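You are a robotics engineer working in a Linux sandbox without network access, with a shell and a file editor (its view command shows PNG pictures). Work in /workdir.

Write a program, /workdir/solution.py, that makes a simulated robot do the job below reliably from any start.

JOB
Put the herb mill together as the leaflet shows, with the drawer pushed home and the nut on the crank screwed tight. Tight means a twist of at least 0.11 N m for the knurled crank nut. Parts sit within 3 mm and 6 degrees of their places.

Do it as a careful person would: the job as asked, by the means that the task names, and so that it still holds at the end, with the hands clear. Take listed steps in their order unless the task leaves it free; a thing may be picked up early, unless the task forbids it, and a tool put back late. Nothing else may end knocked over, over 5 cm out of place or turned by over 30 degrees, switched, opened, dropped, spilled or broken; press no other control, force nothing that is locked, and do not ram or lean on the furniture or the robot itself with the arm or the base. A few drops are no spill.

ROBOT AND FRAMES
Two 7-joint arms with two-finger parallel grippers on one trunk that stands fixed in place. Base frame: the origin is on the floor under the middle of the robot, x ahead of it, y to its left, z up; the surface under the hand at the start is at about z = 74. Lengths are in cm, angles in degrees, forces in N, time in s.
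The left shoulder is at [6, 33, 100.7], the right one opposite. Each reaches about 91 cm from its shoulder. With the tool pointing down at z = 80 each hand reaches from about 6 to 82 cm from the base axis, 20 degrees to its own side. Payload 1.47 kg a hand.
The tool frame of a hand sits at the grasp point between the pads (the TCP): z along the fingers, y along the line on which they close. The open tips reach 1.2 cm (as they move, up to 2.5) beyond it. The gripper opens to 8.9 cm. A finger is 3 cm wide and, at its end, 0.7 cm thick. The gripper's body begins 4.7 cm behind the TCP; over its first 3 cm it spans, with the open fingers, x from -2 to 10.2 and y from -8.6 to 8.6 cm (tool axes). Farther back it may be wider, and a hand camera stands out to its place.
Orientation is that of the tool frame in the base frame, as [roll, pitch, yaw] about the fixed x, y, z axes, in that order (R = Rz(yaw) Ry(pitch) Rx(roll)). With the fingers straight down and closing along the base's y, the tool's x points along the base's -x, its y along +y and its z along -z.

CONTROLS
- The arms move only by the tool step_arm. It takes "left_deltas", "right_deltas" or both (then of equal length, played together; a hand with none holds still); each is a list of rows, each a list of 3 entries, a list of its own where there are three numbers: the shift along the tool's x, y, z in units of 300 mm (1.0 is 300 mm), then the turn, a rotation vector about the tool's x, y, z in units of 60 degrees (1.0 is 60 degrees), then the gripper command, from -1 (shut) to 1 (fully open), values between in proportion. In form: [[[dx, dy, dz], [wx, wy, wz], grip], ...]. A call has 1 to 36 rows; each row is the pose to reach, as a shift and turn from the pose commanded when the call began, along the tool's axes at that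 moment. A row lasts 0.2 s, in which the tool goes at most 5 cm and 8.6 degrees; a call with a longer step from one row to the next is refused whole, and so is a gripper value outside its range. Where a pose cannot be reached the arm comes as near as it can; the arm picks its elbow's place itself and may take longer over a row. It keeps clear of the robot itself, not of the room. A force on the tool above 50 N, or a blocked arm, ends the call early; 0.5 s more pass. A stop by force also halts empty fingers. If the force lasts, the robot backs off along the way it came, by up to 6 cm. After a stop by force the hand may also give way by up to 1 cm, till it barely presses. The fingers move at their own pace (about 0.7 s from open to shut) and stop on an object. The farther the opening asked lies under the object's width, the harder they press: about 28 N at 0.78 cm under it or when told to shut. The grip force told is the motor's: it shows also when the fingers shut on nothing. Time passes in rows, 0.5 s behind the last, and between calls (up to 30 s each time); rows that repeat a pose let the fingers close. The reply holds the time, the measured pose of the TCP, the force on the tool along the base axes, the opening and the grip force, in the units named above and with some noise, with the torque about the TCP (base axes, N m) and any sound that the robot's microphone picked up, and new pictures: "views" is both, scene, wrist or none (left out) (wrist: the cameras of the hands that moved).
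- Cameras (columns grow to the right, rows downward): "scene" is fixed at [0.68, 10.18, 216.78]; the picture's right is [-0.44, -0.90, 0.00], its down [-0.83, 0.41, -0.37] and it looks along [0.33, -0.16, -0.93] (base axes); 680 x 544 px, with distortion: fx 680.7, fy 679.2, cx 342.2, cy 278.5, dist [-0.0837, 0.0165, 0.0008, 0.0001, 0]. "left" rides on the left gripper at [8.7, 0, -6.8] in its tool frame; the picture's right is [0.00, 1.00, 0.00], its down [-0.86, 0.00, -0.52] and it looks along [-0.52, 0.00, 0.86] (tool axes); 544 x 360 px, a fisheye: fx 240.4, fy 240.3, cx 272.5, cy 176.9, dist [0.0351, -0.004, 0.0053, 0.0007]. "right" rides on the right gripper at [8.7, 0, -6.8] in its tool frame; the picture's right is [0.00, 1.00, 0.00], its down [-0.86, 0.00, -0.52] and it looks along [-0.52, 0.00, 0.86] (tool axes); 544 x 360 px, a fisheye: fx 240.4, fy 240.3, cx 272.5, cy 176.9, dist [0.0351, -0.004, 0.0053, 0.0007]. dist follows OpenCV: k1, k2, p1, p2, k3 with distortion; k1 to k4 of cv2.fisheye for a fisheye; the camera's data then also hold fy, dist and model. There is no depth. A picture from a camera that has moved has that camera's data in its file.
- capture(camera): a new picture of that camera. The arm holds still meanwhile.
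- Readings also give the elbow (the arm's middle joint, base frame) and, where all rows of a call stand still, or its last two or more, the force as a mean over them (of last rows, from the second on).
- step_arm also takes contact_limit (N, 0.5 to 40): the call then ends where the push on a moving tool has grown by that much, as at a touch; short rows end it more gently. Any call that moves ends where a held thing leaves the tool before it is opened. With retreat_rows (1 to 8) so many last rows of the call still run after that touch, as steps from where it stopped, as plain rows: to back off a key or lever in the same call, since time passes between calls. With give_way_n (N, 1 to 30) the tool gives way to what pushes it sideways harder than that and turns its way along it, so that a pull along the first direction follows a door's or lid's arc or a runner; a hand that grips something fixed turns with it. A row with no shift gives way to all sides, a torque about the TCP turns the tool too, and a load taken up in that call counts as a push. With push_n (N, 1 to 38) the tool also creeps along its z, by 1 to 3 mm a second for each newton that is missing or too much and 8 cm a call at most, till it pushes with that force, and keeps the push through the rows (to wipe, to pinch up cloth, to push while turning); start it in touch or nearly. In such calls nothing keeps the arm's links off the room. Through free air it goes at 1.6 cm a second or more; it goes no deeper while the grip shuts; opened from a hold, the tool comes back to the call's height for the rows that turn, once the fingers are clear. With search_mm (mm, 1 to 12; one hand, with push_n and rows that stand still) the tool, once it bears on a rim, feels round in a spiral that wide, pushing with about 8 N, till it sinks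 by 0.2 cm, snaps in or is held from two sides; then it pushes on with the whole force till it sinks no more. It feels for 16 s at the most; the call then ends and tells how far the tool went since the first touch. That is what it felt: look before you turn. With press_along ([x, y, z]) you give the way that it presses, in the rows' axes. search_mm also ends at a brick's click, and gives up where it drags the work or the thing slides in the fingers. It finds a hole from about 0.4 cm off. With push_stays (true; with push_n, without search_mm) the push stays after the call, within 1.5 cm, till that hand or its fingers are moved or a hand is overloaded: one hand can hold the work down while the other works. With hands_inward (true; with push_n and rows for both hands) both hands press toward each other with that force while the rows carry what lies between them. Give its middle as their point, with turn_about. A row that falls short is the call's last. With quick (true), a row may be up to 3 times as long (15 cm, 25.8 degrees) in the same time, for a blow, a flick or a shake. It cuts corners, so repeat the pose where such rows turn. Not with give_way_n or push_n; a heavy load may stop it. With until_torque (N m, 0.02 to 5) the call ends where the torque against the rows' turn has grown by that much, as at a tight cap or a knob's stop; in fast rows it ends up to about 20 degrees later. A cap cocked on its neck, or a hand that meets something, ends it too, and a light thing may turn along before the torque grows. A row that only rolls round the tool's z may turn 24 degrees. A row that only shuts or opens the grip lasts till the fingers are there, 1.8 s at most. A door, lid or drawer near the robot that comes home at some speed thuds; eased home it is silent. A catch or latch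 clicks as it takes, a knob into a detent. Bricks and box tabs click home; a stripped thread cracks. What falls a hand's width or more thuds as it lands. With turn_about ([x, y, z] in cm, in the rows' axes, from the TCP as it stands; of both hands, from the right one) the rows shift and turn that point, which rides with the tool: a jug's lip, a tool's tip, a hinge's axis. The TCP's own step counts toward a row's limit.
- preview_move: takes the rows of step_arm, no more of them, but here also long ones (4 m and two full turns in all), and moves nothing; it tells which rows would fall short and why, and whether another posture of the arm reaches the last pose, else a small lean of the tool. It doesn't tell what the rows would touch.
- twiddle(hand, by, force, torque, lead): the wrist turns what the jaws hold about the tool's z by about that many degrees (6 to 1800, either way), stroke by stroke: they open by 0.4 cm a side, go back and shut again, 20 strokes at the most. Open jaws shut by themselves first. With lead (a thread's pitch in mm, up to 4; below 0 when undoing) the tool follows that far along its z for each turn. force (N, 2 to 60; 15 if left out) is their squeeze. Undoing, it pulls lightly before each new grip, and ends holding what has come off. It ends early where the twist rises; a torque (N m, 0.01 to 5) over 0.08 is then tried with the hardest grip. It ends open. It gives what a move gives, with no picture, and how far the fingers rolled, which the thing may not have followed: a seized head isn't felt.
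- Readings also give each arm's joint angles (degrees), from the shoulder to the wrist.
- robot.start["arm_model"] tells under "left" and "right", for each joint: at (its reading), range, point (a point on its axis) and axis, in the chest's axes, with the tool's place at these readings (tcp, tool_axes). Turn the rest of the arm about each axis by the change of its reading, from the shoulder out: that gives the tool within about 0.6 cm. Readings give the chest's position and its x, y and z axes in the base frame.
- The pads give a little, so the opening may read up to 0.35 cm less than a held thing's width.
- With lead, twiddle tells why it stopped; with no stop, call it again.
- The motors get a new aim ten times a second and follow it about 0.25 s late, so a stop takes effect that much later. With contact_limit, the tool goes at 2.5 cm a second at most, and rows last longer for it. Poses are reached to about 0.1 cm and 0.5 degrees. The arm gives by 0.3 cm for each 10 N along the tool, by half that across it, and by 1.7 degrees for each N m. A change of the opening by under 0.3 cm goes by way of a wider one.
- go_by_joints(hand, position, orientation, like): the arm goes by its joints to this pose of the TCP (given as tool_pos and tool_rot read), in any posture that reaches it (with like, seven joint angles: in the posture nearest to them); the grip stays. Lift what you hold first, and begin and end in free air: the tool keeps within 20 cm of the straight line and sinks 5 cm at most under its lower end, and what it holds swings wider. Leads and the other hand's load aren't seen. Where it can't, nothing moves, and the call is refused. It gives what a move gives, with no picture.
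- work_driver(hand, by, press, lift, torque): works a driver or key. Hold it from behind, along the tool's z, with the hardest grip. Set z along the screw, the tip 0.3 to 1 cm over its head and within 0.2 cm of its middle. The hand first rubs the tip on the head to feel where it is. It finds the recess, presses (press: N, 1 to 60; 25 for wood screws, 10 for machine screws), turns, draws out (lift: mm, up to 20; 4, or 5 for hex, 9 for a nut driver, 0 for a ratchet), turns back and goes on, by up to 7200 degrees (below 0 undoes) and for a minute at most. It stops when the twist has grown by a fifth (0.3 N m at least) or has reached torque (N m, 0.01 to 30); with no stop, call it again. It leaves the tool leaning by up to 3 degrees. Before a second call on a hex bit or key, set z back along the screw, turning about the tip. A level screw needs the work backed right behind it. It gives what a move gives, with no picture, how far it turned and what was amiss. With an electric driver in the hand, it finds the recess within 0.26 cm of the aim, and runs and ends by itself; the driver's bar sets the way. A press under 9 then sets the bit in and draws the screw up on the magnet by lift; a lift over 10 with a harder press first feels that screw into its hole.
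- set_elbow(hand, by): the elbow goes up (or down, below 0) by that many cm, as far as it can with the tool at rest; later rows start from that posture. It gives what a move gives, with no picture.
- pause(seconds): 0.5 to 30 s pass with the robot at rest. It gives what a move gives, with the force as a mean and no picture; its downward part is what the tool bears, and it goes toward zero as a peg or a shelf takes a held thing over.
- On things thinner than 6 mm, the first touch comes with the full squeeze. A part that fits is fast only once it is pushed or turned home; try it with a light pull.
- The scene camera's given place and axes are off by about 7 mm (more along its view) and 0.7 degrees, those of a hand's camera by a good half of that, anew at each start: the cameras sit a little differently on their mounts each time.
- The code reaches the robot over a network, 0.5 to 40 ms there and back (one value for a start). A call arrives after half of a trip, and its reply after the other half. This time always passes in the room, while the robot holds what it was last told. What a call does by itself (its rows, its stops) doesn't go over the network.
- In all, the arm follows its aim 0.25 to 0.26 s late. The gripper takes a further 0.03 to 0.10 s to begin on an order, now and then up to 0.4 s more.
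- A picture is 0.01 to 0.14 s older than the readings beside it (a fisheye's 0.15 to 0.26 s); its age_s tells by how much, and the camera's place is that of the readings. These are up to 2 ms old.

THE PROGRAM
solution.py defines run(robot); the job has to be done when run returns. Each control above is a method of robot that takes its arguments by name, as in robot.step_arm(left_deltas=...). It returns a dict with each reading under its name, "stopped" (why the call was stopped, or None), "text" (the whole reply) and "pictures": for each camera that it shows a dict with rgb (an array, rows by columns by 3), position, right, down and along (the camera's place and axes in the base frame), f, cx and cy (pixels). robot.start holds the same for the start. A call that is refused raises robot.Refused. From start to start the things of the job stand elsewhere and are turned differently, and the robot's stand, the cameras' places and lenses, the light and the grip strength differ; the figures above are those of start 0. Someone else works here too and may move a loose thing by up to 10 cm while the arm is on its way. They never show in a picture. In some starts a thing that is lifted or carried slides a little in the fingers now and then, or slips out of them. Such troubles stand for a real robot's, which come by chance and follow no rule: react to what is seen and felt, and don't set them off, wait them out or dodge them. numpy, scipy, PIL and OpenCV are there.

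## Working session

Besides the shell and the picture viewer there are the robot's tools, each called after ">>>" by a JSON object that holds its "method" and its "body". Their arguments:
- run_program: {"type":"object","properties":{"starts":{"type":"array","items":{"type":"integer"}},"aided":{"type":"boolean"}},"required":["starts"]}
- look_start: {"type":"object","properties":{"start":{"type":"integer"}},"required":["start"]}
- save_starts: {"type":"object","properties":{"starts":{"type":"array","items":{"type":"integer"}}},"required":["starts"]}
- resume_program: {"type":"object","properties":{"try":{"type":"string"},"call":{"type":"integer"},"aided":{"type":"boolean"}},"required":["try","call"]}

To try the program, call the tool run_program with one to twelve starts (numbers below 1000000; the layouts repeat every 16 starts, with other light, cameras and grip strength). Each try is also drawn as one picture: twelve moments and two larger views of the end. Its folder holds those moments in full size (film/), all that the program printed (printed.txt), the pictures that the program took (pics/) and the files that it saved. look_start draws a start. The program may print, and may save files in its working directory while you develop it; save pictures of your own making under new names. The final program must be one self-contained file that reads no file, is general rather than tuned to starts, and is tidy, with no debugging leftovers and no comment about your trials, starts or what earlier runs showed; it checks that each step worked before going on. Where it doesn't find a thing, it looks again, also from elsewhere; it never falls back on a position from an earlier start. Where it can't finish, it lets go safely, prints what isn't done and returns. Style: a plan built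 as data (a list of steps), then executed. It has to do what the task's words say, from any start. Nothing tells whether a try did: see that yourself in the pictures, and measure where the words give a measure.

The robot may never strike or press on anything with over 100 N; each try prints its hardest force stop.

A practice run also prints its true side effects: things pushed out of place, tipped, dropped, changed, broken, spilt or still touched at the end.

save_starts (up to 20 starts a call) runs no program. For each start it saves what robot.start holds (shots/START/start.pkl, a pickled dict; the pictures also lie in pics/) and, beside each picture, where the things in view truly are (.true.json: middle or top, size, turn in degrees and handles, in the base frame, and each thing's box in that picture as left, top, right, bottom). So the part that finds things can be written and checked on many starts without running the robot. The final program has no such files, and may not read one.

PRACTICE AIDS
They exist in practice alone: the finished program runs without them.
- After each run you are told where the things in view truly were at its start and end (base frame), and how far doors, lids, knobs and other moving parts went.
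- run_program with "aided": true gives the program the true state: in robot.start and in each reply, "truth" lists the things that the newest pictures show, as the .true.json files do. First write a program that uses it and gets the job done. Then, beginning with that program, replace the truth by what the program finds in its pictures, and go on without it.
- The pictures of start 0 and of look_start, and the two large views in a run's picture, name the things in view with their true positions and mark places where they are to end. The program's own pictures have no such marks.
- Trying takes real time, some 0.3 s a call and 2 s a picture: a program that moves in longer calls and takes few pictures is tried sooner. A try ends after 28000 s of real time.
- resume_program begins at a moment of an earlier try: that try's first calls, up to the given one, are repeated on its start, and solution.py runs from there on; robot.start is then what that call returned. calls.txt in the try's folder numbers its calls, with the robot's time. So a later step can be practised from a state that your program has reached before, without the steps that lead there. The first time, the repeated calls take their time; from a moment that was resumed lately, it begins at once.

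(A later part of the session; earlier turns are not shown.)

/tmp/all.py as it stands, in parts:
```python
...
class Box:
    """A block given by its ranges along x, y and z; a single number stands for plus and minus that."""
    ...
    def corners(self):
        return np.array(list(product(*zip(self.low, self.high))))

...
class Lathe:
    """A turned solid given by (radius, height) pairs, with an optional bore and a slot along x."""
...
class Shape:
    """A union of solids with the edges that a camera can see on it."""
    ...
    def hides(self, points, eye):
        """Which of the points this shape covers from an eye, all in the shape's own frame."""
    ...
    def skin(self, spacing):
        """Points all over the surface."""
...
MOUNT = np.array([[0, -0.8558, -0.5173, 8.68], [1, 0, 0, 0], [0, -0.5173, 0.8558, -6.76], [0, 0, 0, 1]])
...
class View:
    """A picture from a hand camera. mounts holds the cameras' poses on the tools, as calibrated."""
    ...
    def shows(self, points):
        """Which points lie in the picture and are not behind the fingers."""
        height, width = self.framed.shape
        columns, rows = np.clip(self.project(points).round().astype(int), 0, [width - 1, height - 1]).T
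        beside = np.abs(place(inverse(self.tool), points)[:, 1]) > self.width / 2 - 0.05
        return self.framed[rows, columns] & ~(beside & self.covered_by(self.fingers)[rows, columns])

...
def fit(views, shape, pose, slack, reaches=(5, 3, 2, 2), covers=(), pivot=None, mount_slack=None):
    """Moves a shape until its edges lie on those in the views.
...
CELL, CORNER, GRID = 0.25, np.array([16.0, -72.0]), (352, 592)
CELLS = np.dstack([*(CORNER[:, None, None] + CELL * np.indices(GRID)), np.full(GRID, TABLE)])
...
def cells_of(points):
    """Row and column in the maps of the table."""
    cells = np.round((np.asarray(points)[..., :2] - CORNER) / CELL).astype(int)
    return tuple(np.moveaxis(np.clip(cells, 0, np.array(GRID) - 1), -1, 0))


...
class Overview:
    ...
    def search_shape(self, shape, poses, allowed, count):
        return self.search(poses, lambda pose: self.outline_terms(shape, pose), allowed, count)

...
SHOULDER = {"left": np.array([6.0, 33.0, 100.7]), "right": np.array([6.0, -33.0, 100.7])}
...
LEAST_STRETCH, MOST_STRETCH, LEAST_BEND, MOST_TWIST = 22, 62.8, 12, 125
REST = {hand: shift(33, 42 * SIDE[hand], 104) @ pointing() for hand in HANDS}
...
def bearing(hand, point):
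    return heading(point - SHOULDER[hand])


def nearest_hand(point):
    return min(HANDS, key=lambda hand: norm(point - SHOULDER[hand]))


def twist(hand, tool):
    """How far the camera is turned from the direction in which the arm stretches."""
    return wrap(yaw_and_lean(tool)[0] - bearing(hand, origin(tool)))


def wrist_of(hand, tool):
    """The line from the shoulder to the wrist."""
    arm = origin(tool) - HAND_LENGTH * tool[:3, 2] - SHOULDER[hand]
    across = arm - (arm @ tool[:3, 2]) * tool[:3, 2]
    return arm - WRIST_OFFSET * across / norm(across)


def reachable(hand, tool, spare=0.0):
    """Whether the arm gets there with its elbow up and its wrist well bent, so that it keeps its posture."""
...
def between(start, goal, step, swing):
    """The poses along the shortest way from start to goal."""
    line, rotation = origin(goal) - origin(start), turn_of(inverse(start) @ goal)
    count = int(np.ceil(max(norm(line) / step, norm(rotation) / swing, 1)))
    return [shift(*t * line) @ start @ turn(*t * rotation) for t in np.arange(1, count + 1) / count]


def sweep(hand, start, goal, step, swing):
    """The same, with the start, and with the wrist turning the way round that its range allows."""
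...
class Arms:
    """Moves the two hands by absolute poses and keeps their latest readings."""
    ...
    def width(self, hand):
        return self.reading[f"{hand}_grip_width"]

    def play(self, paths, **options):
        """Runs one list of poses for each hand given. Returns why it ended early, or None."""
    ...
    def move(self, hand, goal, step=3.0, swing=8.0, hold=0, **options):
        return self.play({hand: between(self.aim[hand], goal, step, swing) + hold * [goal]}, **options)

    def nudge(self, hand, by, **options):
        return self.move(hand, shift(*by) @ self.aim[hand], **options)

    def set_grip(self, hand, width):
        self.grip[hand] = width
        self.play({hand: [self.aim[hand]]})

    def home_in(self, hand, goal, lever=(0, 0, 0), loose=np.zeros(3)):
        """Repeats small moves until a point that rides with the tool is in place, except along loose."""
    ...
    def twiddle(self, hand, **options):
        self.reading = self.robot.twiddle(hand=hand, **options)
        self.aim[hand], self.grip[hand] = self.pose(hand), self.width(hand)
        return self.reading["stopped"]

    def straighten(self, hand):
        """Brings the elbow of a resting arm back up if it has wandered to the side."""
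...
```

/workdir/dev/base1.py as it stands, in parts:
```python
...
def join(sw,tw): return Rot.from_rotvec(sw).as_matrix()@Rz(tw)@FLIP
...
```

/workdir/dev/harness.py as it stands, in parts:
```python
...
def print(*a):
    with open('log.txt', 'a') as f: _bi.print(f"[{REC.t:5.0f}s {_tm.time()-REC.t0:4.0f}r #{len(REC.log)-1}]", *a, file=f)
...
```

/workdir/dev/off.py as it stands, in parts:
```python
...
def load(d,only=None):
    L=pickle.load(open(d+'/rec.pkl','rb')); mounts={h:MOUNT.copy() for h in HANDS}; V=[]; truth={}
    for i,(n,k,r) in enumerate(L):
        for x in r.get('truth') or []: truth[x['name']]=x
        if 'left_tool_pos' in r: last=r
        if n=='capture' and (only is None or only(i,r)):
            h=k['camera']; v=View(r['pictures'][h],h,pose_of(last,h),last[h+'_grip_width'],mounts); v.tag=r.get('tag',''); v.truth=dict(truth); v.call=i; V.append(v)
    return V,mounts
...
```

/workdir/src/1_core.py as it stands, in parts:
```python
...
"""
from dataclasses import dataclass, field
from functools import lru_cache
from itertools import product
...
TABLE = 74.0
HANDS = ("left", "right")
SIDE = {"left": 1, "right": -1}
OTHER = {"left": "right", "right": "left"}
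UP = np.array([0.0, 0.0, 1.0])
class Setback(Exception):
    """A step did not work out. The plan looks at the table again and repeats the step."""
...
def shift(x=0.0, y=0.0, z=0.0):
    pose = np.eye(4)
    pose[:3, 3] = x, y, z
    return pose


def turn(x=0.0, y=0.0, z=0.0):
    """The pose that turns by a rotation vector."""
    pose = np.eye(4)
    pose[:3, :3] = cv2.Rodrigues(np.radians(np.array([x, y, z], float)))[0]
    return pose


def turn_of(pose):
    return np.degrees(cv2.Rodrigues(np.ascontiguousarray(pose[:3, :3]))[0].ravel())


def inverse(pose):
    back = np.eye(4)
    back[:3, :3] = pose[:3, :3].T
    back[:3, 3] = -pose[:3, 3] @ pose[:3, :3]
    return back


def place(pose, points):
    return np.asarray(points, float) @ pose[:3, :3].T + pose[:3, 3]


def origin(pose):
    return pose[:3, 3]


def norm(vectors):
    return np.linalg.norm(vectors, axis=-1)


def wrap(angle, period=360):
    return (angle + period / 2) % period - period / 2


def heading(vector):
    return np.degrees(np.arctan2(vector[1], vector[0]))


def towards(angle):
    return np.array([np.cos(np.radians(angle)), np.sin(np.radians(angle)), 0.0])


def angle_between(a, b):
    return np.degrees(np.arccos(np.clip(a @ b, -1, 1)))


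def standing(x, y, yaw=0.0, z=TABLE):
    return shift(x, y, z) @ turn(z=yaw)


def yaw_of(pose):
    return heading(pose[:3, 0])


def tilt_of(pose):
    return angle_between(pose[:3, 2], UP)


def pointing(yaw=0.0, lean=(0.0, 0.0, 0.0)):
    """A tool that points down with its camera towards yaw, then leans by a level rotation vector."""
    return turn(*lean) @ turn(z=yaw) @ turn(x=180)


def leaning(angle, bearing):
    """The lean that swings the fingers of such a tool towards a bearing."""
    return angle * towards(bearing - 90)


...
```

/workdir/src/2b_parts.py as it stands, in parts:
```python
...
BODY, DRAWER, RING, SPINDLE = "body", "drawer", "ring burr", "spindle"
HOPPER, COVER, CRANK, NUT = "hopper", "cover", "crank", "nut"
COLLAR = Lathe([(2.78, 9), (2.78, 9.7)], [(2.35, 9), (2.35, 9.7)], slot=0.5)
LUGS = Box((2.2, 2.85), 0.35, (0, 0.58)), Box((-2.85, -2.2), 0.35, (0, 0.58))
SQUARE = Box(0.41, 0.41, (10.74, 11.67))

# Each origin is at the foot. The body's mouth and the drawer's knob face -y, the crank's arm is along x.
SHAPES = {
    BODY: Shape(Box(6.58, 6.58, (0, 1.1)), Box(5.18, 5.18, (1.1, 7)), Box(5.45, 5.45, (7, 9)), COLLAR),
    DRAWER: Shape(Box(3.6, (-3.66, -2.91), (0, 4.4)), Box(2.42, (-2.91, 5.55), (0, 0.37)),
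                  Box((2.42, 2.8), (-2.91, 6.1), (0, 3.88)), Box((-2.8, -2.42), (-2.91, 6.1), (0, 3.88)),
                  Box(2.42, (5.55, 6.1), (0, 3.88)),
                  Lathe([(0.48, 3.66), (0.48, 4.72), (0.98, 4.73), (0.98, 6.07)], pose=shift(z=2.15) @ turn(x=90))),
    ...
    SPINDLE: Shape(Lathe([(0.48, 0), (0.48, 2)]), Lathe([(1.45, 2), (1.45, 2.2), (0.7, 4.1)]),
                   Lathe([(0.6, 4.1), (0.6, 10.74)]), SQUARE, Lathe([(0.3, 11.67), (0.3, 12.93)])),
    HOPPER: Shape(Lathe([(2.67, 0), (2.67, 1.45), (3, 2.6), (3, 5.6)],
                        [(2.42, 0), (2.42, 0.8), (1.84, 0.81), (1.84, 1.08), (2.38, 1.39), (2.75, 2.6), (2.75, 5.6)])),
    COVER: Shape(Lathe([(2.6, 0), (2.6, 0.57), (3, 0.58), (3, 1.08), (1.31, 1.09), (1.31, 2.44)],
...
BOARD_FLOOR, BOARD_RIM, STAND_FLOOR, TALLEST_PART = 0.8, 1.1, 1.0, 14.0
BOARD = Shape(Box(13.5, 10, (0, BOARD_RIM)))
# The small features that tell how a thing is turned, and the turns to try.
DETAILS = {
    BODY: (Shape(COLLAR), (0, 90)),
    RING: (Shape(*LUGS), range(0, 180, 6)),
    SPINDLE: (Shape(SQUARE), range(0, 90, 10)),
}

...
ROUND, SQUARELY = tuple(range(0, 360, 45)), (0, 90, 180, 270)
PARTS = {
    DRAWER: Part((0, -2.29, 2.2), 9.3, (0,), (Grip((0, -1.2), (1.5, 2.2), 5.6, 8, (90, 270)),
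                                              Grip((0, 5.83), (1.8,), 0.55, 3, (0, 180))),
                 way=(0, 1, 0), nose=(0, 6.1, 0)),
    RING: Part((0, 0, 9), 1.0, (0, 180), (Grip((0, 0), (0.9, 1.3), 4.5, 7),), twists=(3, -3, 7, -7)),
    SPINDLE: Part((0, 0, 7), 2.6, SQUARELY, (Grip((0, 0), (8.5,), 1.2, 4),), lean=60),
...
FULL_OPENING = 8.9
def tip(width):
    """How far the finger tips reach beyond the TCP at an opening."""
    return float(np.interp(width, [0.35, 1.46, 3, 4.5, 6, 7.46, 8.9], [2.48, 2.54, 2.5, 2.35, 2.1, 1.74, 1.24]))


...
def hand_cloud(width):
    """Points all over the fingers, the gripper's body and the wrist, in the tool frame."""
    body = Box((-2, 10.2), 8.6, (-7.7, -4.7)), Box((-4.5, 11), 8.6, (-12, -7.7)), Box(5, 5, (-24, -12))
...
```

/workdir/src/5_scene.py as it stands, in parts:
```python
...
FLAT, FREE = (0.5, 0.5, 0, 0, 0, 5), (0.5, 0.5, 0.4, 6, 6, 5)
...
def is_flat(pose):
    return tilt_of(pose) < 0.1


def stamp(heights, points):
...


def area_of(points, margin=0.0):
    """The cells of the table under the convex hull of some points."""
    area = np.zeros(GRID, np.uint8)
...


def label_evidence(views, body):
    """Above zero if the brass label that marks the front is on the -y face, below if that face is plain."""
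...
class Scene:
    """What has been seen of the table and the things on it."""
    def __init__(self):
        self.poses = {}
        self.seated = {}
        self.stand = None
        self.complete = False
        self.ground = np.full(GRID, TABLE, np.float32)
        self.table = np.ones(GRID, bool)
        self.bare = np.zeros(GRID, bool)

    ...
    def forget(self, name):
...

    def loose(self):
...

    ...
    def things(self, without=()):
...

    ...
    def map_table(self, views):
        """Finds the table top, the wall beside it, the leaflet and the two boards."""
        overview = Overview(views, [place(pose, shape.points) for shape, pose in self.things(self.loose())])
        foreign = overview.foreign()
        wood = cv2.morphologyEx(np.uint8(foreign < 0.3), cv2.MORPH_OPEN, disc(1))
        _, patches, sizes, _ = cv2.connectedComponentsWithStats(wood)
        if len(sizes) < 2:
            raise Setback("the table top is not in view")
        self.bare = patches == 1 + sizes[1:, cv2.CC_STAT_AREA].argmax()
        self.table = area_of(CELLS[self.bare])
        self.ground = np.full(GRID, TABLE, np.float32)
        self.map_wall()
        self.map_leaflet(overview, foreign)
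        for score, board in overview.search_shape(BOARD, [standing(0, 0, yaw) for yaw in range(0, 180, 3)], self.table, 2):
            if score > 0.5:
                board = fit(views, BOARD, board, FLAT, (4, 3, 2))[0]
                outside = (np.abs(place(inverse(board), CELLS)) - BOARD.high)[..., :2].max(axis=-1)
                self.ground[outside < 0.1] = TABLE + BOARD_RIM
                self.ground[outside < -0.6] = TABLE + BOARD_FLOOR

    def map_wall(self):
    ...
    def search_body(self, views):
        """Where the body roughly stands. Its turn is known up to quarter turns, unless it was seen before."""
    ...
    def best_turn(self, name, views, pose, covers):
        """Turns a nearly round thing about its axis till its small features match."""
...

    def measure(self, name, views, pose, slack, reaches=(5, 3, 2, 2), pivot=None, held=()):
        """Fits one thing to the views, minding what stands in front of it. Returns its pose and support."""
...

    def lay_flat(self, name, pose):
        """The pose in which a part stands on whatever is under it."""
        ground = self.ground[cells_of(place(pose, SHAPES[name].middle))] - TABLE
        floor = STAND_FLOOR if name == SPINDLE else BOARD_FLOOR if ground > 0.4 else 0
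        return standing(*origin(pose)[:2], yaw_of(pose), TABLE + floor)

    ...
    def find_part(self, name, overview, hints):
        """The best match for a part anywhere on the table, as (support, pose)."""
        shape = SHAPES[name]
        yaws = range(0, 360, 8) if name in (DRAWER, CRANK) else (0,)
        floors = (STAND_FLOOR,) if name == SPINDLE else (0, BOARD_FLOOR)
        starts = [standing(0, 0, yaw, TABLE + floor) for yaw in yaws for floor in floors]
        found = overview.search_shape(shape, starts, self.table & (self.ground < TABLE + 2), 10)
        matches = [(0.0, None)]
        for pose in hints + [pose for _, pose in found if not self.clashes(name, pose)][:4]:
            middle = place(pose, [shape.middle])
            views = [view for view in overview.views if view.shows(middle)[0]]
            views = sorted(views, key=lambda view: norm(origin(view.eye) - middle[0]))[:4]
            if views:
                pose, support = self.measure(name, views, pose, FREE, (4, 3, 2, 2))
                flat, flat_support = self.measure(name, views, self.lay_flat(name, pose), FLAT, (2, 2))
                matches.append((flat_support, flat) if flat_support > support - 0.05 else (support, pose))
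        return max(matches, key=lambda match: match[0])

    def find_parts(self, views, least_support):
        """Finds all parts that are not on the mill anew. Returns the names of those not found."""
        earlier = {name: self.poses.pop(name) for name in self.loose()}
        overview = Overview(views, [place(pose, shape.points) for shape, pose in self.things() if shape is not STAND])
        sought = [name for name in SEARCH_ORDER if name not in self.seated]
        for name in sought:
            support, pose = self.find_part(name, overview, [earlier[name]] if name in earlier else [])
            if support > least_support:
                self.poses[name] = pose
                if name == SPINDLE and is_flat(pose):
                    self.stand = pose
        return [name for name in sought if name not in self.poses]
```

View /tmp/a.png

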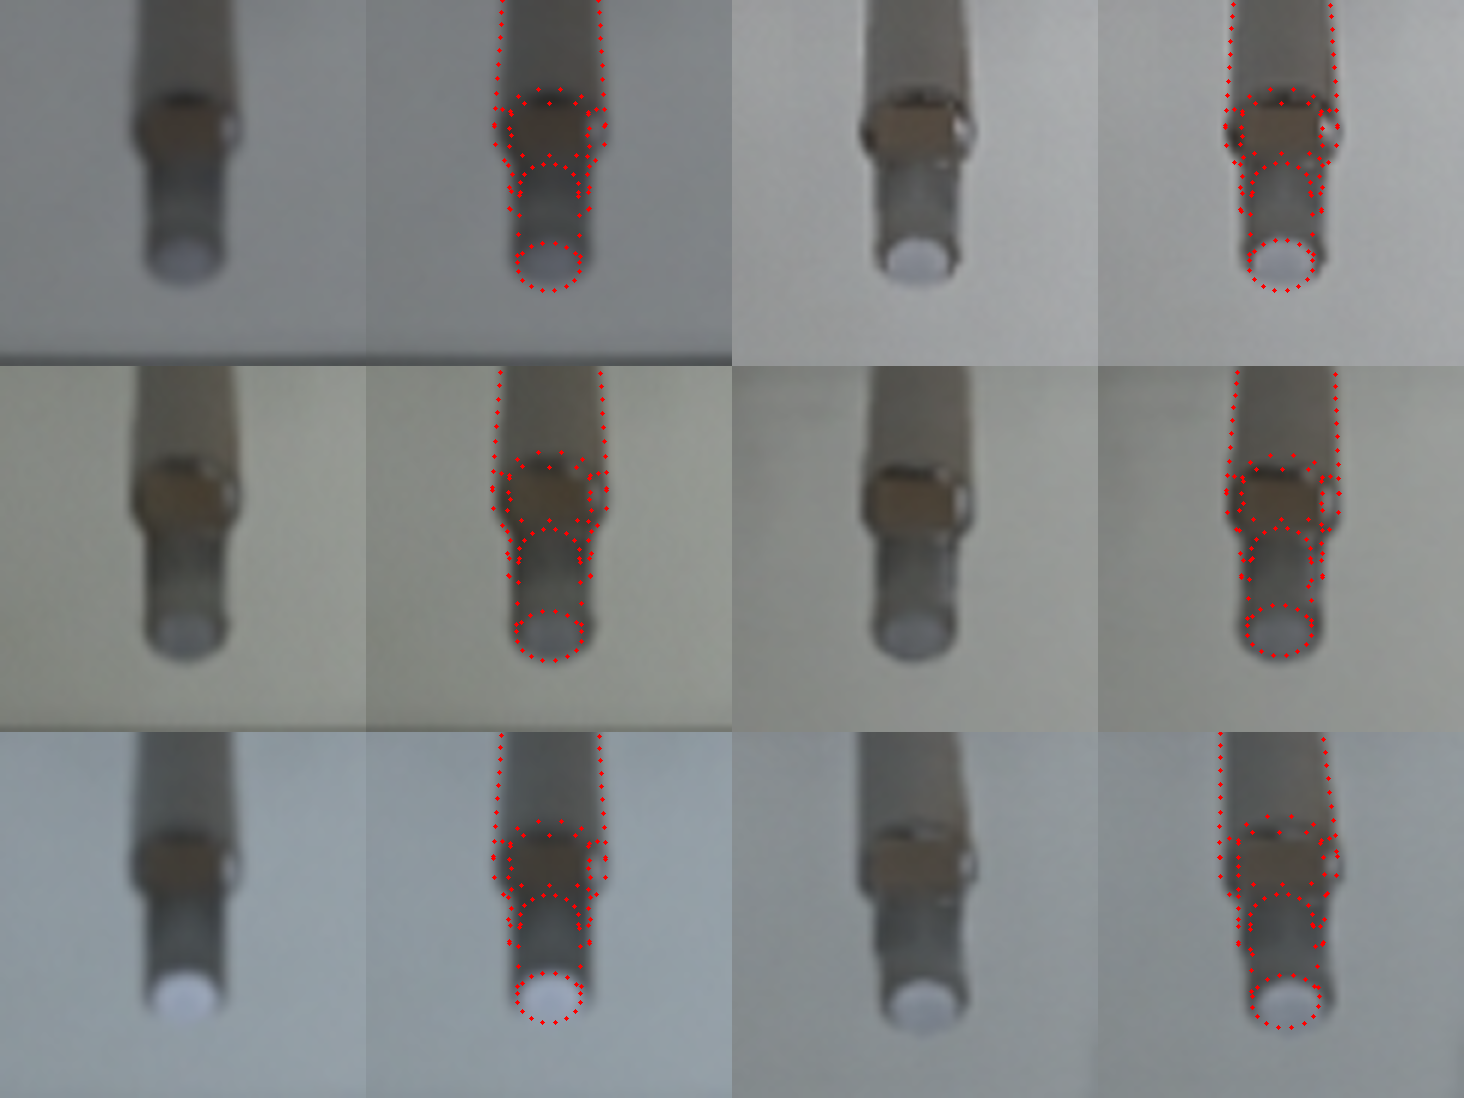

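```bash
cd /workdir && python3 - <<'EOF'
def sub(f,a,b,n=1):
    s=open(f).read(); assert s.count(a)>=1,(f,a); open(f,'w').write(s.replace(a,b))
f='src/2b_parts.py'
sub(f,"SQUARE = Box(0.41, 0.41, (10.74, 11.67))\n","")
sub(f,"Lathe([(0.6, 4.1), (0.6, 10.74)]), SQUARE, Lathe([(0.3, 11.67), (0.3, 12.93)])),","Lathe([(0.58, 4.1), (0.58, 10.74)]), Box(0.41, 0.41, (10.74, 11.67)),\n                   Lathe([(0.38, 11.67), (0.38, 12.85), (0.3, 12.96)])),")
sub(f,'''DETAILS = {
    BODY: (Shape(COLLAR), (0, 90)),
    RING: (Shape(*LUGS), range(0, 180, 6)),
    SPINDLE: (Shape(SQUARE), range(0, 90, 10)),
}''','''DETAILS = {BODY: (Shape(COLLAR), (0, 90)), RING: (Shape(*LUGS), range(0, 180, 6))}''')
sub(f,"(2.42, 0.8), (1.84, 0.81), (1.84, 1.08)","(2.42, 0.9), (1.85, 0.91), (1.85, 1.04)")
f='src/5_scene.py'
sub(f,'''                flat, flat_support = self.measure(name, views, self.lay_flat(name, pose), FLAT, (2, 2))
                matches.append((flat_support, flat) if flat_support > support - 0.05 else (support, pose))
''','''                flat, flat_support = self.measure(name, views, self.lay_flat(name, pose), FLAT, (2, 2))
                level = tilt_of(pose) < 2.5 and abs(pose[2, 3] - flat[2, 3]) < 0.45
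                matches.append((max(support, flat_support), flat if level or flat_support > support - 0.05 else pose))
''')
sub(f,'''                if name == SPINDLE and is_flat(pose):
                    self.stand = pose
''','''                if name == SPINDLE and is_flat(pose):
                    self.square_with_board()
''')
sub(f,'''    def find_parts(self''','''    def square_with_board(self):
        """The spindle's square is too small to make out. In its stand it is taken to be square with the board."""
        x, y, z = origin(self.poses[SPINDLE])
        board = min(self.boards, key=lambda pose: norm(origin(pose) - (x, y, z)), default=np.eye(4))
        self.stand = self.poses[SPINDLE] = standing(x, y, yaw_of(board), z)

    def find_parts(self''')
sub(f,"        self.stand = None\n","        self.boards = []\n        self.stand = None\n")
sub(f,'''        for score, board in overview.search_shape(BOARD, [standing(0, 0, yaw) for yaw in range(0, 180, 3)], self.table, 2):
            if score > 0.5:
                board = fit(views, BOARD, board, FLAT, (4, 3, 2))[0]
                outside = (np.abs(place(inverse(board), CELLS)) - BOARD.high)[..., :2].max(axis=-1)
                self.ground[outside < 0.1] = TABLE + BOARD_RIM
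                self.ground[outside < -0.6] = TABLE + BOARD_FLOOR
''','''        self.map_boards(overview)

    def map_boards(self, overview):
        found = overview.search_shape(BOARD, [standing(0, 0, yaw) for yaw in range(0, 180, 3)], self.table, 2)
        self.boards = [fit(overview.views, BOARD, pose, FLAT, (4, 3, 2))[0] for score, pose in found if score > 0.5]
        for board in self.boards:
            outside = (np.abs(place(inverse(board), CELLS)) - BOARD.high)[..., :2].max(axis=-1)
            self.ground[outside < 0.1] = TABLE + BOARD_RIM
            self.ground[outside < -0.6] = TABLE + BOARD_FLOOR
''')
EOF
cat > src/6_planning.py <<'EOF'


# ------------------------------------------------------------------------------------- planning

HOVER, TRAVEL_MARGIN, TRAVEL_GAP = 5.0, 2.0, 2.0
MARGIN_COSTS = {1.5: 0, 0.75: 8, 0.3: 25}
DRAWER_RELEASE = 3.9
BLOCKER_BEARINGS = (105, 95, 115, 85, 125, 75, 135)


def lift_needed(heights, tool, cloud):
    """How far a cloud of points that rides with the tool dips into the things below it."""
    points = place(tool, cloud)
    return float(np.max(heights[cells_of(points)] - points[:, 2]))


def plan_route(heights, hand, start, goal, cloud, keep_low):
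    """Rows from start to goal that pass over everything, straight or in a bow round what is tall."""
    line = sweep(hand, start, goal, 3.0, 8.0)
    across = np.cross(origin(goal) - origin(start), UP)
    apart = np.abs(np.subtract.outer(range(len(line)), range(len(line))))
    routes = []
    for bow in (0, 0.2, -0.2, 0.4, -0.4):
        poses = [shift(*bow * np.sin(np.pi * i / (len(line) - 1)) * across) @ pose for i, pose in enumerate(line)]
        levels = np.array([pose[2, 3] for pose in poses])
        floors = np.full(len(poses), min(levels)) if keep_low else levels
        needs = np.maximum(levels + [lift_needed(heights, pose, cloud) + TRAVEL_GAP for pose in poses], floors)
        needs[[0, -1]] = np.maximum(needs[[0, -1]], levels[[0, -1]])
        needs = np.max(needs - 2.5 * np.maximum(apart - 1, 0), axis=1)
        poses = [shift(z=need - level) @ pose for pose, need, level in zip(poses, needs, levels)]
        beyond = sum(norm(wrist_of(hand, pose)) > MOST_STRETCH or not reachable(hand, pose) for pose in poses)
        routes.append((10 * abs(bow) + np.mean(needs) + np.max(needs) + 3 * beyond, poses))
    poses = min(routes, key=lambda route: route[0])[1]
    stops = [start, poses[0], *poses, poses[-1], goal, goal]
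    return [row for a, b in zip(stops, stops[1:]) for row in between(a, b, 4.6, 8.3)]


def aimed(target, distance, orientation):
    """The tool pose in an orientation from which the camera faces a target."""
    eye = orientation @ MOUNT
    return shift(*target - distance * eye[:3, 2] - origin(eye)) @ orientation


def plan_viewpoint(scene, hand, target, distance, subject=(), turned=0, lean=30):
    """The free pose nearest to the wish from which nothing but the subject stands before the target."""
    heights, screens = scene.heights(TRAVEL_MARGIN), scene.heights(0.5, subject)
    ahead = bearing(hand, target)
    options = product((0, 2, 4, 7, 10, 14), range(-120, 121, 30), range(0, 70, 5))
    for further, by, tipped in sorted(options, key=lambda o: 4 * o[0] + abs(o[1]) / 3 + abs(o[2] - lean)):
        tool = aimed(target, distance + further, pointing(ahead + turned + by, leaning(tipped, ahead)))
        sight = target + np.linspace(0.12, 1, 60)[:, None] * (origin(tool @ MOUNT) - target)
        if (reachable(hand, tool) and lift_needed(screens, np.eye(4), sight) < 0
                and lift_needed(heights, tool, hand_cloud(FULL_OPENING)) < -TRAVEL_GAP):
            return tool
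    raise Setback(f"the {hand} hand finds no place to look from")


@dataclass
class Grasp:
    """A part in a hand: tool is the tool's pose in the part's frame, goal the pose the part is taken to."""
    name: str
    hand: str
    grip: Grip
    tool: np.ndarray
    goal: np.ndarray = None

    def cloud(self):
        return place(inverse(self.tool), SHAPES[self.name].skin(0.4))


def grasps_of(name, fitting):
    """Each way to hold a part, as (cost, grip, the tool's pose in the part's frame)."""
    part = PARTS[name]
    leans = [lean for lean in (0, 8, 16, 24, 32, 45, 60) if lean <= (part.lean if fitting else 32)]
    for rank, grip in enumerate(part.grips[:1] if fitting else part.grips):
        heights = grip.heights[:1] if fitting else grip.heights
        for height, yaw, lean in product(heights, grip.yaws, sorted({*leans, *np.negative(leans)})):
            tool = shift(*grip.spot, height) @ turn(z=yaw) @ turn(y=lean) @ turn(x=180) @ shift(z=-tip(grip.width))
            yield 12 * rank + abs(lean) + 15 * (height - heights[0]), grip, tool


def approach_of(name, goal, fitting):
    """The poses that a part passes on its last stretch to a goal."""
    if not fitting:
        return [goal, shift(z=HOVER) @ goal]
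    part = PARTS[name]
    entry = goal @ shift(*-(part.lead_in + 1.5) * np.array(part.way))
    return [goal @ shift(y=-DRAWER_RELEASE) if name == DRAWER else goal, entry, shift(z=1.5) @ entry]


def can_deliver(hand, grip, tool, poses, heights, spare=0.0):
    return (all(reachable(hand, pose @ tool, spare) for pose in poses)
            and all(lift_needed(heights, pose @ tool, hand_cloud(grip.opening)) < -0.05 for pose in poses))


def plan_grasp(scene, name, goals, fitting):
    """The best grasp that is free both at the part and at one of the goals listed for its hand."""
    pose = scene.pose(name)
    mill = scene.mill()
    on_mill = norm((origin(pose) - origin(scene.pose(BODY)))[:2]) < 1
    own = np.zeros(GRID, np.float32)
    stamp(own, place(pose, SHAPES[name].skin(0.2)))
    around = {margin: scene.heights(margin, [name, *mill * on_mill]) for margin in MARGIN_COSTS}
    at_goal = scene.heights(0.75, [name, *mill * fitting])
    options = []
    for hand, (cost, grip, tool) in product(goals, grasps_of(name, fitting)):
        at = pose @ tool
        if at[2, 2] < -0.5 and reachable(hand, at) and reachable(hand, shift(z=HOVER) @ at):
            cost += abs(twist(hand, at)) / 25 + norm(wrist_of(hand, at)) / 4
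            options += [(cost + extra, margin, Grasp(name, hand, grip, tool)) for margin, extra in MARGIN_COSTS.items()]
    for _, margin, grasp in sorted(options, key=lambda option: option[0]):
        hand, grip, at = grasp.hand, grasp.grip, pose @ grasp.tool
        widths = grip.opening, (grip.opening + grip.width) / 2, grip.width
        if (lift_needed(own, at, hand_cloud(grip.opening)) < 0
                and all(lift_needed(around[margin], at, hand_cloud(width)) < -0.05 for width in widths)):
            for cost, goal in sorted(goals[hand], key=lambda g: g[0] + abs(twist(hand, g[1] @ grasp.tool)) / 25):
                if can_deliver(hand, grip, grasp.tool, approach_of(name, goal, fitting), at_goal):
                    grasp.goal = goal
                    return grasp
    return None


def seats_of(name, body):
    return [body @ shift(*PARTS[name].seat) @ turn(z=yaw) for yaw in PARTS[name].yaws]


def fitters(name, body, heights, spare=0.0):
    """The hands that can fit a part with the body in a pose. The right hand screws, the left one blocks."""
    upright = [(grip, tool) for cost, grip, tool in grasps_of(name, True) if cost == 0]
    seat = seats_of(name, body)[0]
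    return [hand for hand in HANDS if (name != NUT or hand == "right")
            and any(can_deliver(hand, *grasp, approach_of(name, seat, True), heights, spare) for grasp in upright)]


def plan_spots(scene, name, takers, keep_out):
    """Bare places on the table to put a part down, for each hand that might carry it, as (cost, pose)."""
    shape = SHAPES[name]
    free = scene.bare & (scene.heights(0.5, [name]) < TABLE + 0.1) & ~keep_out
    free &= norm(CELLS - origin(scene.pose(BODY))) > 19
    room = cv2.distanceTransform(np.uint8(free), cv2.DIST_L2, 5) * CELL - norm((shape.points - shape.middle)[:, :2]).max()
    ranges = {hand: norm((CELLS - SHOULDER[hand])[..., :2]) for hand in HANDS}
    handy = np.any([np.abs(ranges[hand] - 48) < 14 for hand in takers], axis=0)
    distances = norm((CELLS - place(scene.pose(name), shape.middle))[..., :2])
    spots = {}
    for hand in HANDS:
        costs = distances / 4 + 2 * np.maximum(5 - room, 0) + np.abs(ranges[hand] - 52) / 4
        costs[(room < 2) | ~handy | (np.abs(ranges[hand] - 50) > 16)] = np.inf
        spots[hand] = []
        for _ in range(4):
            cell = np.unravel_index(costs.argmin(), GRID)
            if np.isfinite(costs[cell]):
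                ahead = bearing(min(takers, key=lambda taker: ranges[taker][cell]), CELLS[cell])
                yaws = (0, 25, -25, 180, 155, -155) if name == DRAWER else range(0, 360, 30)
                spots[hand] += [(costs[cell], standing(*CELLS[cell][:2], ahead + yaw) @ shift(*-shape.middle[:2]))
                                for yaw in yaws]
                costs[norm(CELLS - CELLS[cell]) < 7] = np.inf
    return spots


def work_area(body, site):
    """The cells that the body crosses on its way to the site, and those the drawer needs in front of it."""
    base = Box(6.6, 6.6, 0).corners()
    runway = Box(5, (-19, -6), 0).corners()
    return area_of(np.vstack([place(body, base), place(site, base)]), 2) | area_of(place(site, runway), 2)


def in_the_way(scene, area, spared=()):
    return [name for name in scene.loose()
            if name not in spared and area[cells_of(place(scene.pose(name), SHAPES[name].points))].any()]


PUSH_OPENING = 6.0


def plan_push(body, site, heights):
    """Open fingers hook behind a side or a corner of the body's top and draw it. Returns (hand, start, end)."""
    line = origin(site) - origin(body)
    yaw = heading(-line) + wrap(yaw_of(body) - heading(-line), 45)
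    edge = 7.7 - PUSH_OPENING / 2 if abs(wrap(yaw - yaw_of(body), 90)) > 20 else 5.45
    start = shift(*origin(body) + (edge + 0.7) * towards(yaw) + 9 * UP) @ pointing(yaw, leaning(24, yaw)) @ shift(x=1.47)
    end = shift(*line * (1 + 1.3 / norm(line))) @ start
    poses = [shift(z=HOVER) @ start, start, end, shift(z=HOVER) @ end]
    for hand in sorted(HANDS, key=lambda hand: norm(wrist_of(hand, start))):
        if (all(reachable(hand, pose) for pose in poses)
                and all(lift_needed(heights, pose, hand_cloud(PUSH_OPENING)) < 0 for pose in between(start, end, 3, 8) + [start])):
            return hand, start, end
    return None


def plan_site(scene):
    """Where to build the mill: a place near the body at which both hands can work. Returns (site, push)."""
    body = scene.pose(BODY)
    fixed = scene.heights(0.75, [name for name in scene.poses if name != SPINDLE])
    spindle = [SPINDLE] if is_flat(scene.pose(SPINDLE)) else []

    def workable(site, spare):
        tops = {hand: shift(*origin(site) + 26 * UP) @ pointing(bearing(hand, origin(site))) for hand in HANDS}
        return all(reachable(hand, top, spare) for hand, top in tops.items()) and fitters(DRAWER, site, fixed, spare)

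    if workable(body, 0):
        return body, None
    options = []
    for x, y in product(range(42, 63, 2), range(-14, 15, 2)):
        site = standing(x, y, yaw_of(body))
        distance, takers = norm(origin(site) - origin(body)), workable(site, 2.0)
        if distance > 1.5 and takers:
            base = Box(6.6, 6.6, 0).corners()
            track = area_of(np.vstack([place(body, base), place(site, base)]), 0.5) & ~area_of(place(body, base), 0.75)
            push = plan_push(body, site, fixed)
            if push and (scene.ground[track] == TABLE).all() and scene.table[track].all():
                crowd = len(in_the_way(scene, work_area(body, site), spindle))
                handover = nearest_hand(origin(scene.pose(DRAWER))) not in takers
                options.append((distance + 6 * (crowd + handover), site, push))
    if not options:
        raise Setback("there is no place to build the mill that both hands reach")
    return min(options, key=lambda option: option[0])[1:]
EOF
cat > src/7_job.py <<'EOF'


# ------------------------------------------------------------------------------------------ job

STATIONS = ((48, 42, 37), (68, 42, 34), (68, 15, 34), (48, 15, 37))
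MORE_STATIONS = ((42, 28, 40), (58, 50, 34), (58, 28, 32), (78, 28, 32), (58, 13, 32))
WIGGLES = [np.zeros(3)] + [radius * towards(angle) for radius, step in ((0.13, 90), (0.27, 60)) for angle in range(0, 360, step)]
NOWHERE = np.zeros(GRID, bool)
PITCH, THREAD_START, TIGHT = 0.125, 0.82, 0.15
STROKE, CRANK_END = 170, 3.5


class Job:
    """The skills that the plan is made of. Each raises Setback when its own check fails."""

    def __init__(self, robot):
        self.robot, self.arms, self.scene = robot, Arms(robot), Scene()
        self.mounts = {hand: MOUNT for hand in HANDS}
        self.calibrated = False
        self.held = None

    # moving

    def travel(self, goals, opening=None):
        """Takes hands to poses, over whatever is in between."""
        heights, paths = self.scene.heights(TRAVEL_MARGIN), {}
        for hand, goal in goals.items():
            carrying = self.held is not None and self.held.hand == hand
            clouds = [hand_cloud(round(self.arms.width(hand), 1))]
            if carrying:
                clouds.append(self.held.cloud())
            elif opening is not None:
                self.arms.grip[hand] = opening
                clouds.append(hand_cloud(opening))
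            paths[hand] = plan_route(heights, hand, self.arms.aim[hand], goal, np.vstack(clouds), carrying)
        stopped = self.arms.play(paths)
        self.check_hold()
        if stopped:
            raise Setback(f"a move ended early: {stopped}")

    def park(self, hand):
        if norm(origin(self.arms.aim[hand]) - origin(REST[hand])) > 1:
            self.travel({hand: REST[hand]})
            self.arms.straighten(hand)

    def bring(self, hand, goal, opening=None):
        """One hand goes to work while the other keeps out of its way."""
        self.park(OTHER[hand])
        self.travel({hand: goal}, opening)

    def check_hold(self):
        if self.held and self.arms.width(self.held.hand) < 0.6 * self.held.grip.width:
            name, self.held = self.held.name, None
            raise Setback(f"the {name} slipped out of the fingers")

    def release(self, rise=HOVER):
        hand, grip = self.held.hand, self.held.grip
        self.held = None
        self.arms.set_grip(hand, min(grip.opening, grip.width + 1.6))
        self.arms.nudge(hand, rise * UP, step=2, hold=1)

    # looking

    def shoot(self, hand):
        picture = self.robot.capture(camera=hand)["pictures"][hand]
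        return View(picture, hand, self.arms.pose(hand), self.arms.width(hand), self.mounts)

    def look(self, hand, target, distance, subject, **wish):
        self.bring(hand, plan_viewpoint(self.scene, hand, target, distance, subject, **wish), FULL_OPENING)
        return self.shoot(hand)

    def tour(self, stations):
        """Both cameras look straight down on the table from a few places, mirrored left and right."""
        views, heights = [], self.scene.heights(TRAVEL_MARGIN)
        for x, y, height in stations:
            goals = {hand: aimed(np.array([x, y * SIDE[hand], TABLE]), height, pointing(0, leaning(31, 0))) for hand in HANDS}
            rises = {hand: lift_needed(heights, goal, hand_cloud(FULL_OPENING)) + TRAVEL_GAP for hand, goal in goals.items()}
            goals = {hand: shift(z=max(rises[hand], 0)) @ goal for hand, goal in goals.items() if rises[hand] < 10}
            if goals:
                self.travel(goals, FULL_OPENING)
            views += [self.shoot(hand) for hand in goals]
        return views

    def survey(self):
        """Finds the body and all loose parts anew; what is missed is sought from other places."""
        scene, views = self.scene, []
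        scene.complete = False
        for stations, least_support in ((STATIONS, 0.55), (MORE_STATIONS, 0.45)):
            for hand in HANDS:
                self.park(hand)
            views += self.tour(stations)
            scene.map_table(views)
            body = scene.search_body(views)
            missing = [BODY]
            if body is not None:
                moved = inverse(scene.poses.get(BODY, body)) @ body
                if not self.calibrated or norm(origin(moved)) > 0.7 or norm(turn_of(moved)) > 6:
                    self.study_body(body, views)
                    scene.map_table(views)
                missing = scene.find_parts(views, least_support)
            if not missing:
                scene.complete = True
                return
        raise Setback(f"not found: {', '.join(missing)}")

    def study_body(self, body, earlier=()):
        """Measures the body from all round. The first time, this also calibrates both cameras."""
        scene, views = self.scene, list(earlier)
        scene.poses[BODY] = body
        for hand in HANDS:
            for turned, lean in ((85, 10), (0, 45), (-85, 10)):
                views.append(self.look(hand, origin(body) + 6 * UP, 22, scene.mill(), turned=turned, lean=lean))
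        if self.calibrated:
            body, support = scene.measure(BODY, views, body, (1, 1, 0, 0, 0, 5), (20, 12, 8, 5, 3, 2, 2))
        else:
            self.mounts.update({hand: MOUNT for hand in HANDS})
            for chosen, reaches in ((earlier, (8, 5, 3)), (views, (8, 5, 3, 2, 2))):
                body, support = fit(chosen, SHAPES[BODY], body, (1, 1, 0, 0, 0, 5), reaches, mount_slack=6 * [0.4])
        if support < 0.45:
            raise Setback("the body does not match what the cameras see")
        scene.poses[BODY] = body
        if not self.calibrated:
            self.find_mouth(views)
            self.calibrated = True

    def find_mouth(self, views):
        """The notches of the collar give the body's x axis, and the label on its front tells which way."""
        body = self.scene.best_turn(BODY, views, self.scene.pose(BODY), [])
        body = self.scene.pose(BODY) @ turn(z=90 * round(wrap(yaw_of(body) - yaw_of(self.scene.pose(BODY))) / 90))
        target = min((place(body, (0, y, 8)) for y in (16, -16)), key=lambda point: point[0])
        views = [*views, self.look(nearest_hand(target), target, 20, [BODY])]
        faces = [body, body @ turn(z=180)]
        evidence = [label_evidence(views, face) for face in faces]
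        if abs(evidence[0] - evidence[1]) < 0.01:
            raise Setback("the front of the body cannot be made out")
        self.scene.poses[BODY] = faces[int(np.argmax(evidence))]

    def update(self, name, views, reaches=(5, 3, 2, 2)):
        """Measures a loose part again. Returns whether it is still about where it was."""
        before = self.scene.pose(name)
        pose, support = self.scene.measure(name, views, before, FLAT if is_flat(before) else FREE, reaches)
        if support < 0.45:
            return False
        if name == RING:
            pose = self.scene.best_turn(RING, views, pose, self.scene.things([RING]))
        self.scene.poses[name] = pose if name != SPINDLE else shift(*origin(pose) - origin(before)) @ before
        return True

    def glance(self, name):
        """Looks at a part and its neighbours, and surveys the table if one of them has been moved."""
        scene = self.scene
        middle = place(scene.pose(name), SHAPES[name].middle)
        view = self.look(nearest_hand(middle), middle, 25, [name])
        others = [other for other in scene.poses if other != name and scene.in_plain_sight(other, view)]
        if not self.update(name, [view], (8, 5, 3, 2)) or any(
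                scene.measure(other, [view], scene.pose(other), FREE, (3, 2))[1] < 0.33 for other in others):
            self.survey()

    def check_seat(self, name, view, seat, tolerance=0.3):
        """Measures a part on the mill and checks that it is down in its seat."""
        scene, way = self.scene, np.array(PARTS[name].way)
        slack = (*np.where(way, 0.5, 0.12), 2, 8 if name == CRANK else 2, 4)
        pose, support = scene.measure(name, [view], seat, slack, pivot=seat)
        gap = -origin(inverse(seat) @ pose) @ way
        if support < 0.35 or gap > tolerance:
            scene.forget(name)
            scene.poses[name] = pose
            raise Setback(f"the {name} is not in its seat")
        scene.seat(name, pose)
        if SPINDLE in scene.seated:
            upright = scene.pose(SPINDLE)
            pose, support = scene.measure(SPINDLE, [view], upright, (0.02, 0.02, 0.02, 1.5, 1.5, 0), pivot=upright)
            if support > 0.3:
                scene.seat(SPINDLE, pose)

    # taking and putting

    def pick(self, name, goals, fitting):
        """Takes a part for one of the goals. Returns False if no grasp suits."""
        scene, arms = self.scene, self.arms
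        for _ in range(3):
            grasp = plan_grasp(scene, name, goals, fitting)
            if grasp is None:
                return False
            hand, before = grasp.hand, scene.pose(name)
            self.bring(hand, shift(z=HOVER) @ before @ grasp.tool, grasp.grip.opening)
            if not self.update(name, [self.shoot(hand)], (8, 5, 3, 2, 2)):
                raise Setback(f"the {name} is no longer where it was")
            change = inverse(before) @ scene.pose(name)
            if norm(origin(change)) < 0.4 and norm(turn_of(change)) < 8:
                break
        else:
            raise Setback(f"the {name} cannot be pinned down")
        tool = scene.pose(name) @ grasp.tool
        arms.move(hand, shift(z=HOVER - 1) @ tool)
        if arms.move(hand, tool, step=0.5, contact_limit=5) and norm(origin(arms.pose(hand)) - origin(tool)) > 0.3:
            arms.nudge(hand, HOVER * UP)
            raise Setback(f"the fingers met something on their way to the {name}")
        arms.home_in(hand, tool, (0, 0, tip(grasp.grip.width)))
        arms.set_grip(hand, 0)
        self.held = grasp
        if abs(arms.width(hand) - grasp.grip.width) > 0.35:
            self.release()
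            raise Setback(f"the fingers missed the {name}")
        scene.forget(name)
        return True

    def check_in_hand(self):
        """Measures how the held part sits in the fingers, since it may have slid."""
        grasp = self.held
        view = self.shoot(grasp.hand)
        pose, pads = view.tool @ inverse(grasp.tool), view.tool @ shift(z=tip(grasp.grip.width) - 0.5)
        trials = [self.scene.measure(grasp.name, [view], shift(z=-sag) @ pose, (0.3, 0.03, 0.4, 0.5, 5, 0.5),
                                     (7, 4, 3, 2, 2), pads) for sag in (0, 0.5)]
        seen, support = max(trials, key=lambda trial: trial[1])
        if support < 0.4:
            raise Setback(f"the {grasp.name} has shifted in the fingers")
        grasp.tool = inverse(seen) @ view.tool
        return view

    def insert(self, seat, lead_in, way, twists=(), tolerance=0.3):
        """Feels the held part into a seat, trying a little to each side when it lands on a rim."""
        arms, hand, tool, name = self.arms, self.held.hand, self.held.tool, self.held.name
        lever, axis, gap = place(inverse(tool), PARTS[name].nose), seat[:3, :3] @ way, lead_in
        tries = [(wiggle, 0) for wiggle in WIGGLES]
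        tries[5:5] = [(WIGGLES[0], by) for by in twists]
        for (a, b, _), by in tries:
            goal = seat @ shift(*a * np.array([1, 0, 0]) + b * np.cross(way, [1, 0, 0])) @ turn(z=by) @ tool
            arms.home_in(hand, shift(*-gap * axis) @ goal, lever, axis)
            arms.move(hand, shift(*0.6 * axis) @ goal, step=0.25, contact_limit=3)
            self.check_hold()
            left = (origin(goal) - origin(arms.pose(hand))) @ axis
            if left < tolerance:
                return
            gap = min(left + 0.35, lead_in)
            arms.nudge(hand, -0.4 * axis)
        arms.nudge(hand, -(lead_in + 1 - gap) * axis, step=0.5)
        raise Setback(f"the {name} does not go in")

    def put_down(self):
        """Sets the held part down at its goal on the table, or the spindle back in its stand."""
        grasp, arms = self.held, self.arms
        self.bring(grasp.hand, shift(z=4 if grasp.name == SPINDLE else 2.2) @ grasp.goal @ grasp.tool)
        if grasp.name == SPINDLE:
            self.check_in_hand()
            self.insert(grasp.goal, 2.5, np.array([0, 0, -1]), tolerance=1)
        else:
            arms.move(grasp.hand, shift(z=-1) @ grasp.goal @ grasp.tool, step=0.3, contact_limit=3)
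        self.scene.poses[grasp.name] = grasp.goal
        self.release()

    def takers(self, name, body):
        fixed = self.scene.heights(0.75, [other for other in [*self.scene.poses, *self.scene.seated] if other != SPINDLE]
                                   + list(self.scene.seated))
        takers = fitters(name, body, fixed)
        if not takers:
            raise Setback(f"no hand reaches the place of the {name}")
        return takers

    def spots(self, name, site, keep_out):
        if name == SPINDLE:
            return {hand: [(0, self.scene.stand @ turn(z=yaw)) for yaw in ROUND] for hand in HANDS}
        return plan_spots(self.scene, name, self.takers(name, site), keep_out)

    def set_aside(self, name, site, keep_out):
        """Moves a part to a bare spot, where it stands level and is easy to take."""
        if not self.pick(name, self.spots(name, site, keep_out), fitting=False):
            raise Setback(f"no hand can take the {name}")
        self.put_down()

    def runway(self):
        body = self.scene.pose(BODY)
        return NOWHERE if DRAWER in self.scene.seated else work_area(body, body)

    def fetch(self, name, seats):
        """Takes a part so that it can be fitted, setting it down once in between if need be."""
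        scene = self.scene
        for _ in range(3):
            self.glance(name)
            goals = {hand: [(0, seat) for seat in seats()] for hand in self.takers(name, scene.pose(BODY))}
            if (is_flat(scene.pose(name)) or name == SPINDLE) and self.pick(name, goals, fitting=True):
                return
            self.set_aside(name, scene.pose(BODY), self.runway())
        raise Setback(f"the {name} cannot be taken the right way")

    def present(self):
        """Holds the part in front of its seat and measures it and the mill together. Returns the seat."""
        grasp, scene = self.held, self.scene
        self.bring(grasp.hand, approach_of(grasp.name, grasp.goal, True)[1] @ grasp.tool)
        planned, before = grasp.tool, scene.pose(BODY)
        view = self.check_in_hand()
        slide = inverse(planned) @ grasp.tool
        if norm(turn_of(slide)) > 7 or norm(origin(slide)) > 1:
            raise Setback(f"the {grasp.name} has slid in the fingers")
        held = [(SHAPES[grasp.name], view.tool @ inverse(grasp.tool))]
        body, support = scene.measure(BODY, [view], before, (0.2, 0.2, 0, 0, 0, 0.3), (4, 3, 2, 2), held=held)
        if support < 0.35:
            raise Setback("the body is no longer where it was")
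        scene.poses[BODY] = body
        return body @ inverse(before) @ grasp.goal

    def over_spindle(self, seat):
        """A seat moved sideways to where the top of the spindle has been seen."""
        top = place(self.scene.pose(SPINDLE), (0, 0, 12.5))
        return shift(*(top - origin(seat))[:2]) @ seat

    # the steps of the plan

    def make_room(self):
        """Brings the body to where both hands reach it and clears the table in front of its mouth."""
        scene = self.scene
        for _ in range(12):
            body = scene.pose(BODY)
            site, push = plan_site(scene)
            area = work_area(body, site)
            crowd = in_the_way(scene, area, [SPINDLE] if push else [SPINDLE, DRAWER])
            if crowd:
                self.glance(crowd[0])
                self.set_aside(crowd[0], site, area | (norm(CELLS - origin(site)) < 19))
            elif push:
                self.draw_body(site, *push)
            else:
                return
        raise Setback("the body is not yet within reach")

    def draw_body(self, site, hand, start, end):
        arms = self.arms
        self.bring(hand, shift(z=HOVER) @ start, PUSH_OPENING)
        if arms.move(hand, start, step=0.5, contact_limit=4):
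            arms.nudge(hand, HOVER * UP)
            raise Setback("the fingers did not get behind the body")
        stopped = arms.move(hand, end, step=0.6)
        back = origin(start) - origin(end)
        for goal in 2 * [shift(*2.2 * back / norm(back)) @ arms.aim[hand]]:
            arms.move(hand, goal, step=1)
        arms.nudge(hand, HOVER * UP)
        self.scene.poses[BODY] = site
        if stopped:
            raise Setback(f"drawing the body ended early: {stopped}")
        self.study_body(site)

    def slide_drawer_in(self):
        scene, arms, way = self.scene, self.arms, np.array(PARTS[DRAWER].way)
        self.make_room()
        self.fetch(DRAWER, lambda: seats_of(DRAWER, scene.pose(BODY)))
        if in_the_way(scene, self.runway(), [SPINDLE]):
            raise Setback("something lies in front of the mouth")
        seat, hand = self.present() @ shift(z=0.06), self.held.hand
        self.insert(seat @ shift(y=-8.4), 0.9, way)
        deep = seat @ shift(y=-DRAWER_RELEASE) @ self.held.tool
        for _ in range(3):
            left = (origin(deep) - origin(arms.pose(hand))) @ seat[:3, 1]
            if left > 0.5:
                arms.nudge(hand, left * seat[:3, 1], step=0.3, give_way_n=1.5, contact_limit=10)
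                self.check_hold()
        left = (origin(deep) - origin(arms.pose(hand))) @ seat[:3, 1]
        if left > 1:
            arms.nudge(hand, (left - 7) * seat[:3, 1], step=0.5, give_way_n=1.5)
            raise Setback("the drawer jams")
        scene.seat(DRAWER, seat @ shift(y=-DRAWER_RELEASE - left, z=-0.06))
        self.release()

    def push_drawer_home(self):
        """Shut fingers push on the knob till the drawer stops."""
        scene, arms = self.scene, self.arms
        body = scene.pose(BODY)
        home = seats_of(DRAWER, body)[0]
        options = [(hand, pointing(yaw_of(body) + yaw)) for hand in HANDS for yaw in (-90, 90)]
        heights, cloud = scene.heights(0.75, scene.mill()), hand_cloud(0.0)
        for hand, down in sorted(options, key=lambda option: norm(origin(arms.aim[option[0]]) - origin(home))):
            start, end = (shift(*place(pose, (0, y, 3.7))) @ down for pose, y in ((scene.pose(DRAWER), -8.3), (home, -7.55)))
            if all(reachable(hand, pose) and lift_needed(heights, pose, cloud) < 0 for pose in (start, end)):
                break
        else:
            raise Setback("no hand gets behind the knob")
        self.bring(hand, shift(z=HOVER) @ start, 0.0)
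        if arms.move(hand, start, step=0.5, contact_limit=4):
            arms.nudge(hand, HOVER * UP)
            raise Setback("the fingers did not get behind the knob")
        for limit in (8, 12):
            arms.move(hand, shift(*0.8 * body[:3, 1]) @ end, step=0.3, contact_limit=limit)
            left = (origin(end) - origin(arms.pose(hand))) @ body[:3, 1]
            if left < 0.2:
                break
        arms.nudge(hand, -1.5 * body[:3, 1])
        arms.nudge(hand, (HOVER + 2) * UP)
        scene.seat(DRAWER, home @ shift(y=-max(left, 0)))
        view = self.look(hand, place(home, (0, -7, 3)), 20, scene.mill())
        pose, support = scene.measure(DRAWER, [view], scene.pose(DRAWER), (0.1, 0.5, 0.05, 0.3, 0.3, 0.3), pivot=home)
        if support < 0.35 or origin(inverse(home) @ pose)[1] < -0.25:
            raise Setback("the drawer is not home")

    def mount(self, name):
        """Puts a part on the mill from above."""
        scene, part = self.scene, PARTS[name]
        way = np.array(part.way)
        self.fetch(name, lambda: self.crank_seats() if name == CRANK else seats_of(name, scene.pose(BODY)))
        seat, hand = self.present(), self.held.hand
        if name == COVER:
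            self.insert(self.over_spindle(seat) @ shift(z=2), part.lead_in - 2, way)
            self.insert(seat, 1.0, way)
        else:
            seat = self.over_spindle(seat) if name == CRANK else seat
            self.insert(seat, part.lead_in, way, part.twists)
        placed = self.arms.pose(hand) @ inverse(self.held.tool)
        seat = standing(*origin(placed)[:2], yaw_of(placed), seat[2, 3])
        scene.seat(name, seat)
        self.release(max(TABLE + 23 - self.arms.aim[hand][2, 3], HOVER))
        self.check_seat(name, self.shoot(hand), seat @ turn(y=8) if name == CRANK else seat)

    def crank_seats(self):
        """The crank goes on the square in any turn that leaves room for the finger that will block it."""
        body = self.scene.pose(BODY)
        seats = seats_of(CRANK, standing(*origin(body)[:2], yaw_of(self.scene.pose(SPINDLE))))
        return [seat for seat in seats if abs(wrap(yaw_of(seat) - BLOCKER_BEARINGS[0])) > 40]

    def stroke_start(self, point):
        return bearing("right", point) + 58

    def start_nut(self):
        """Sets the nut on the thread, turns it on and pulls lightly to feel that it has caught."""
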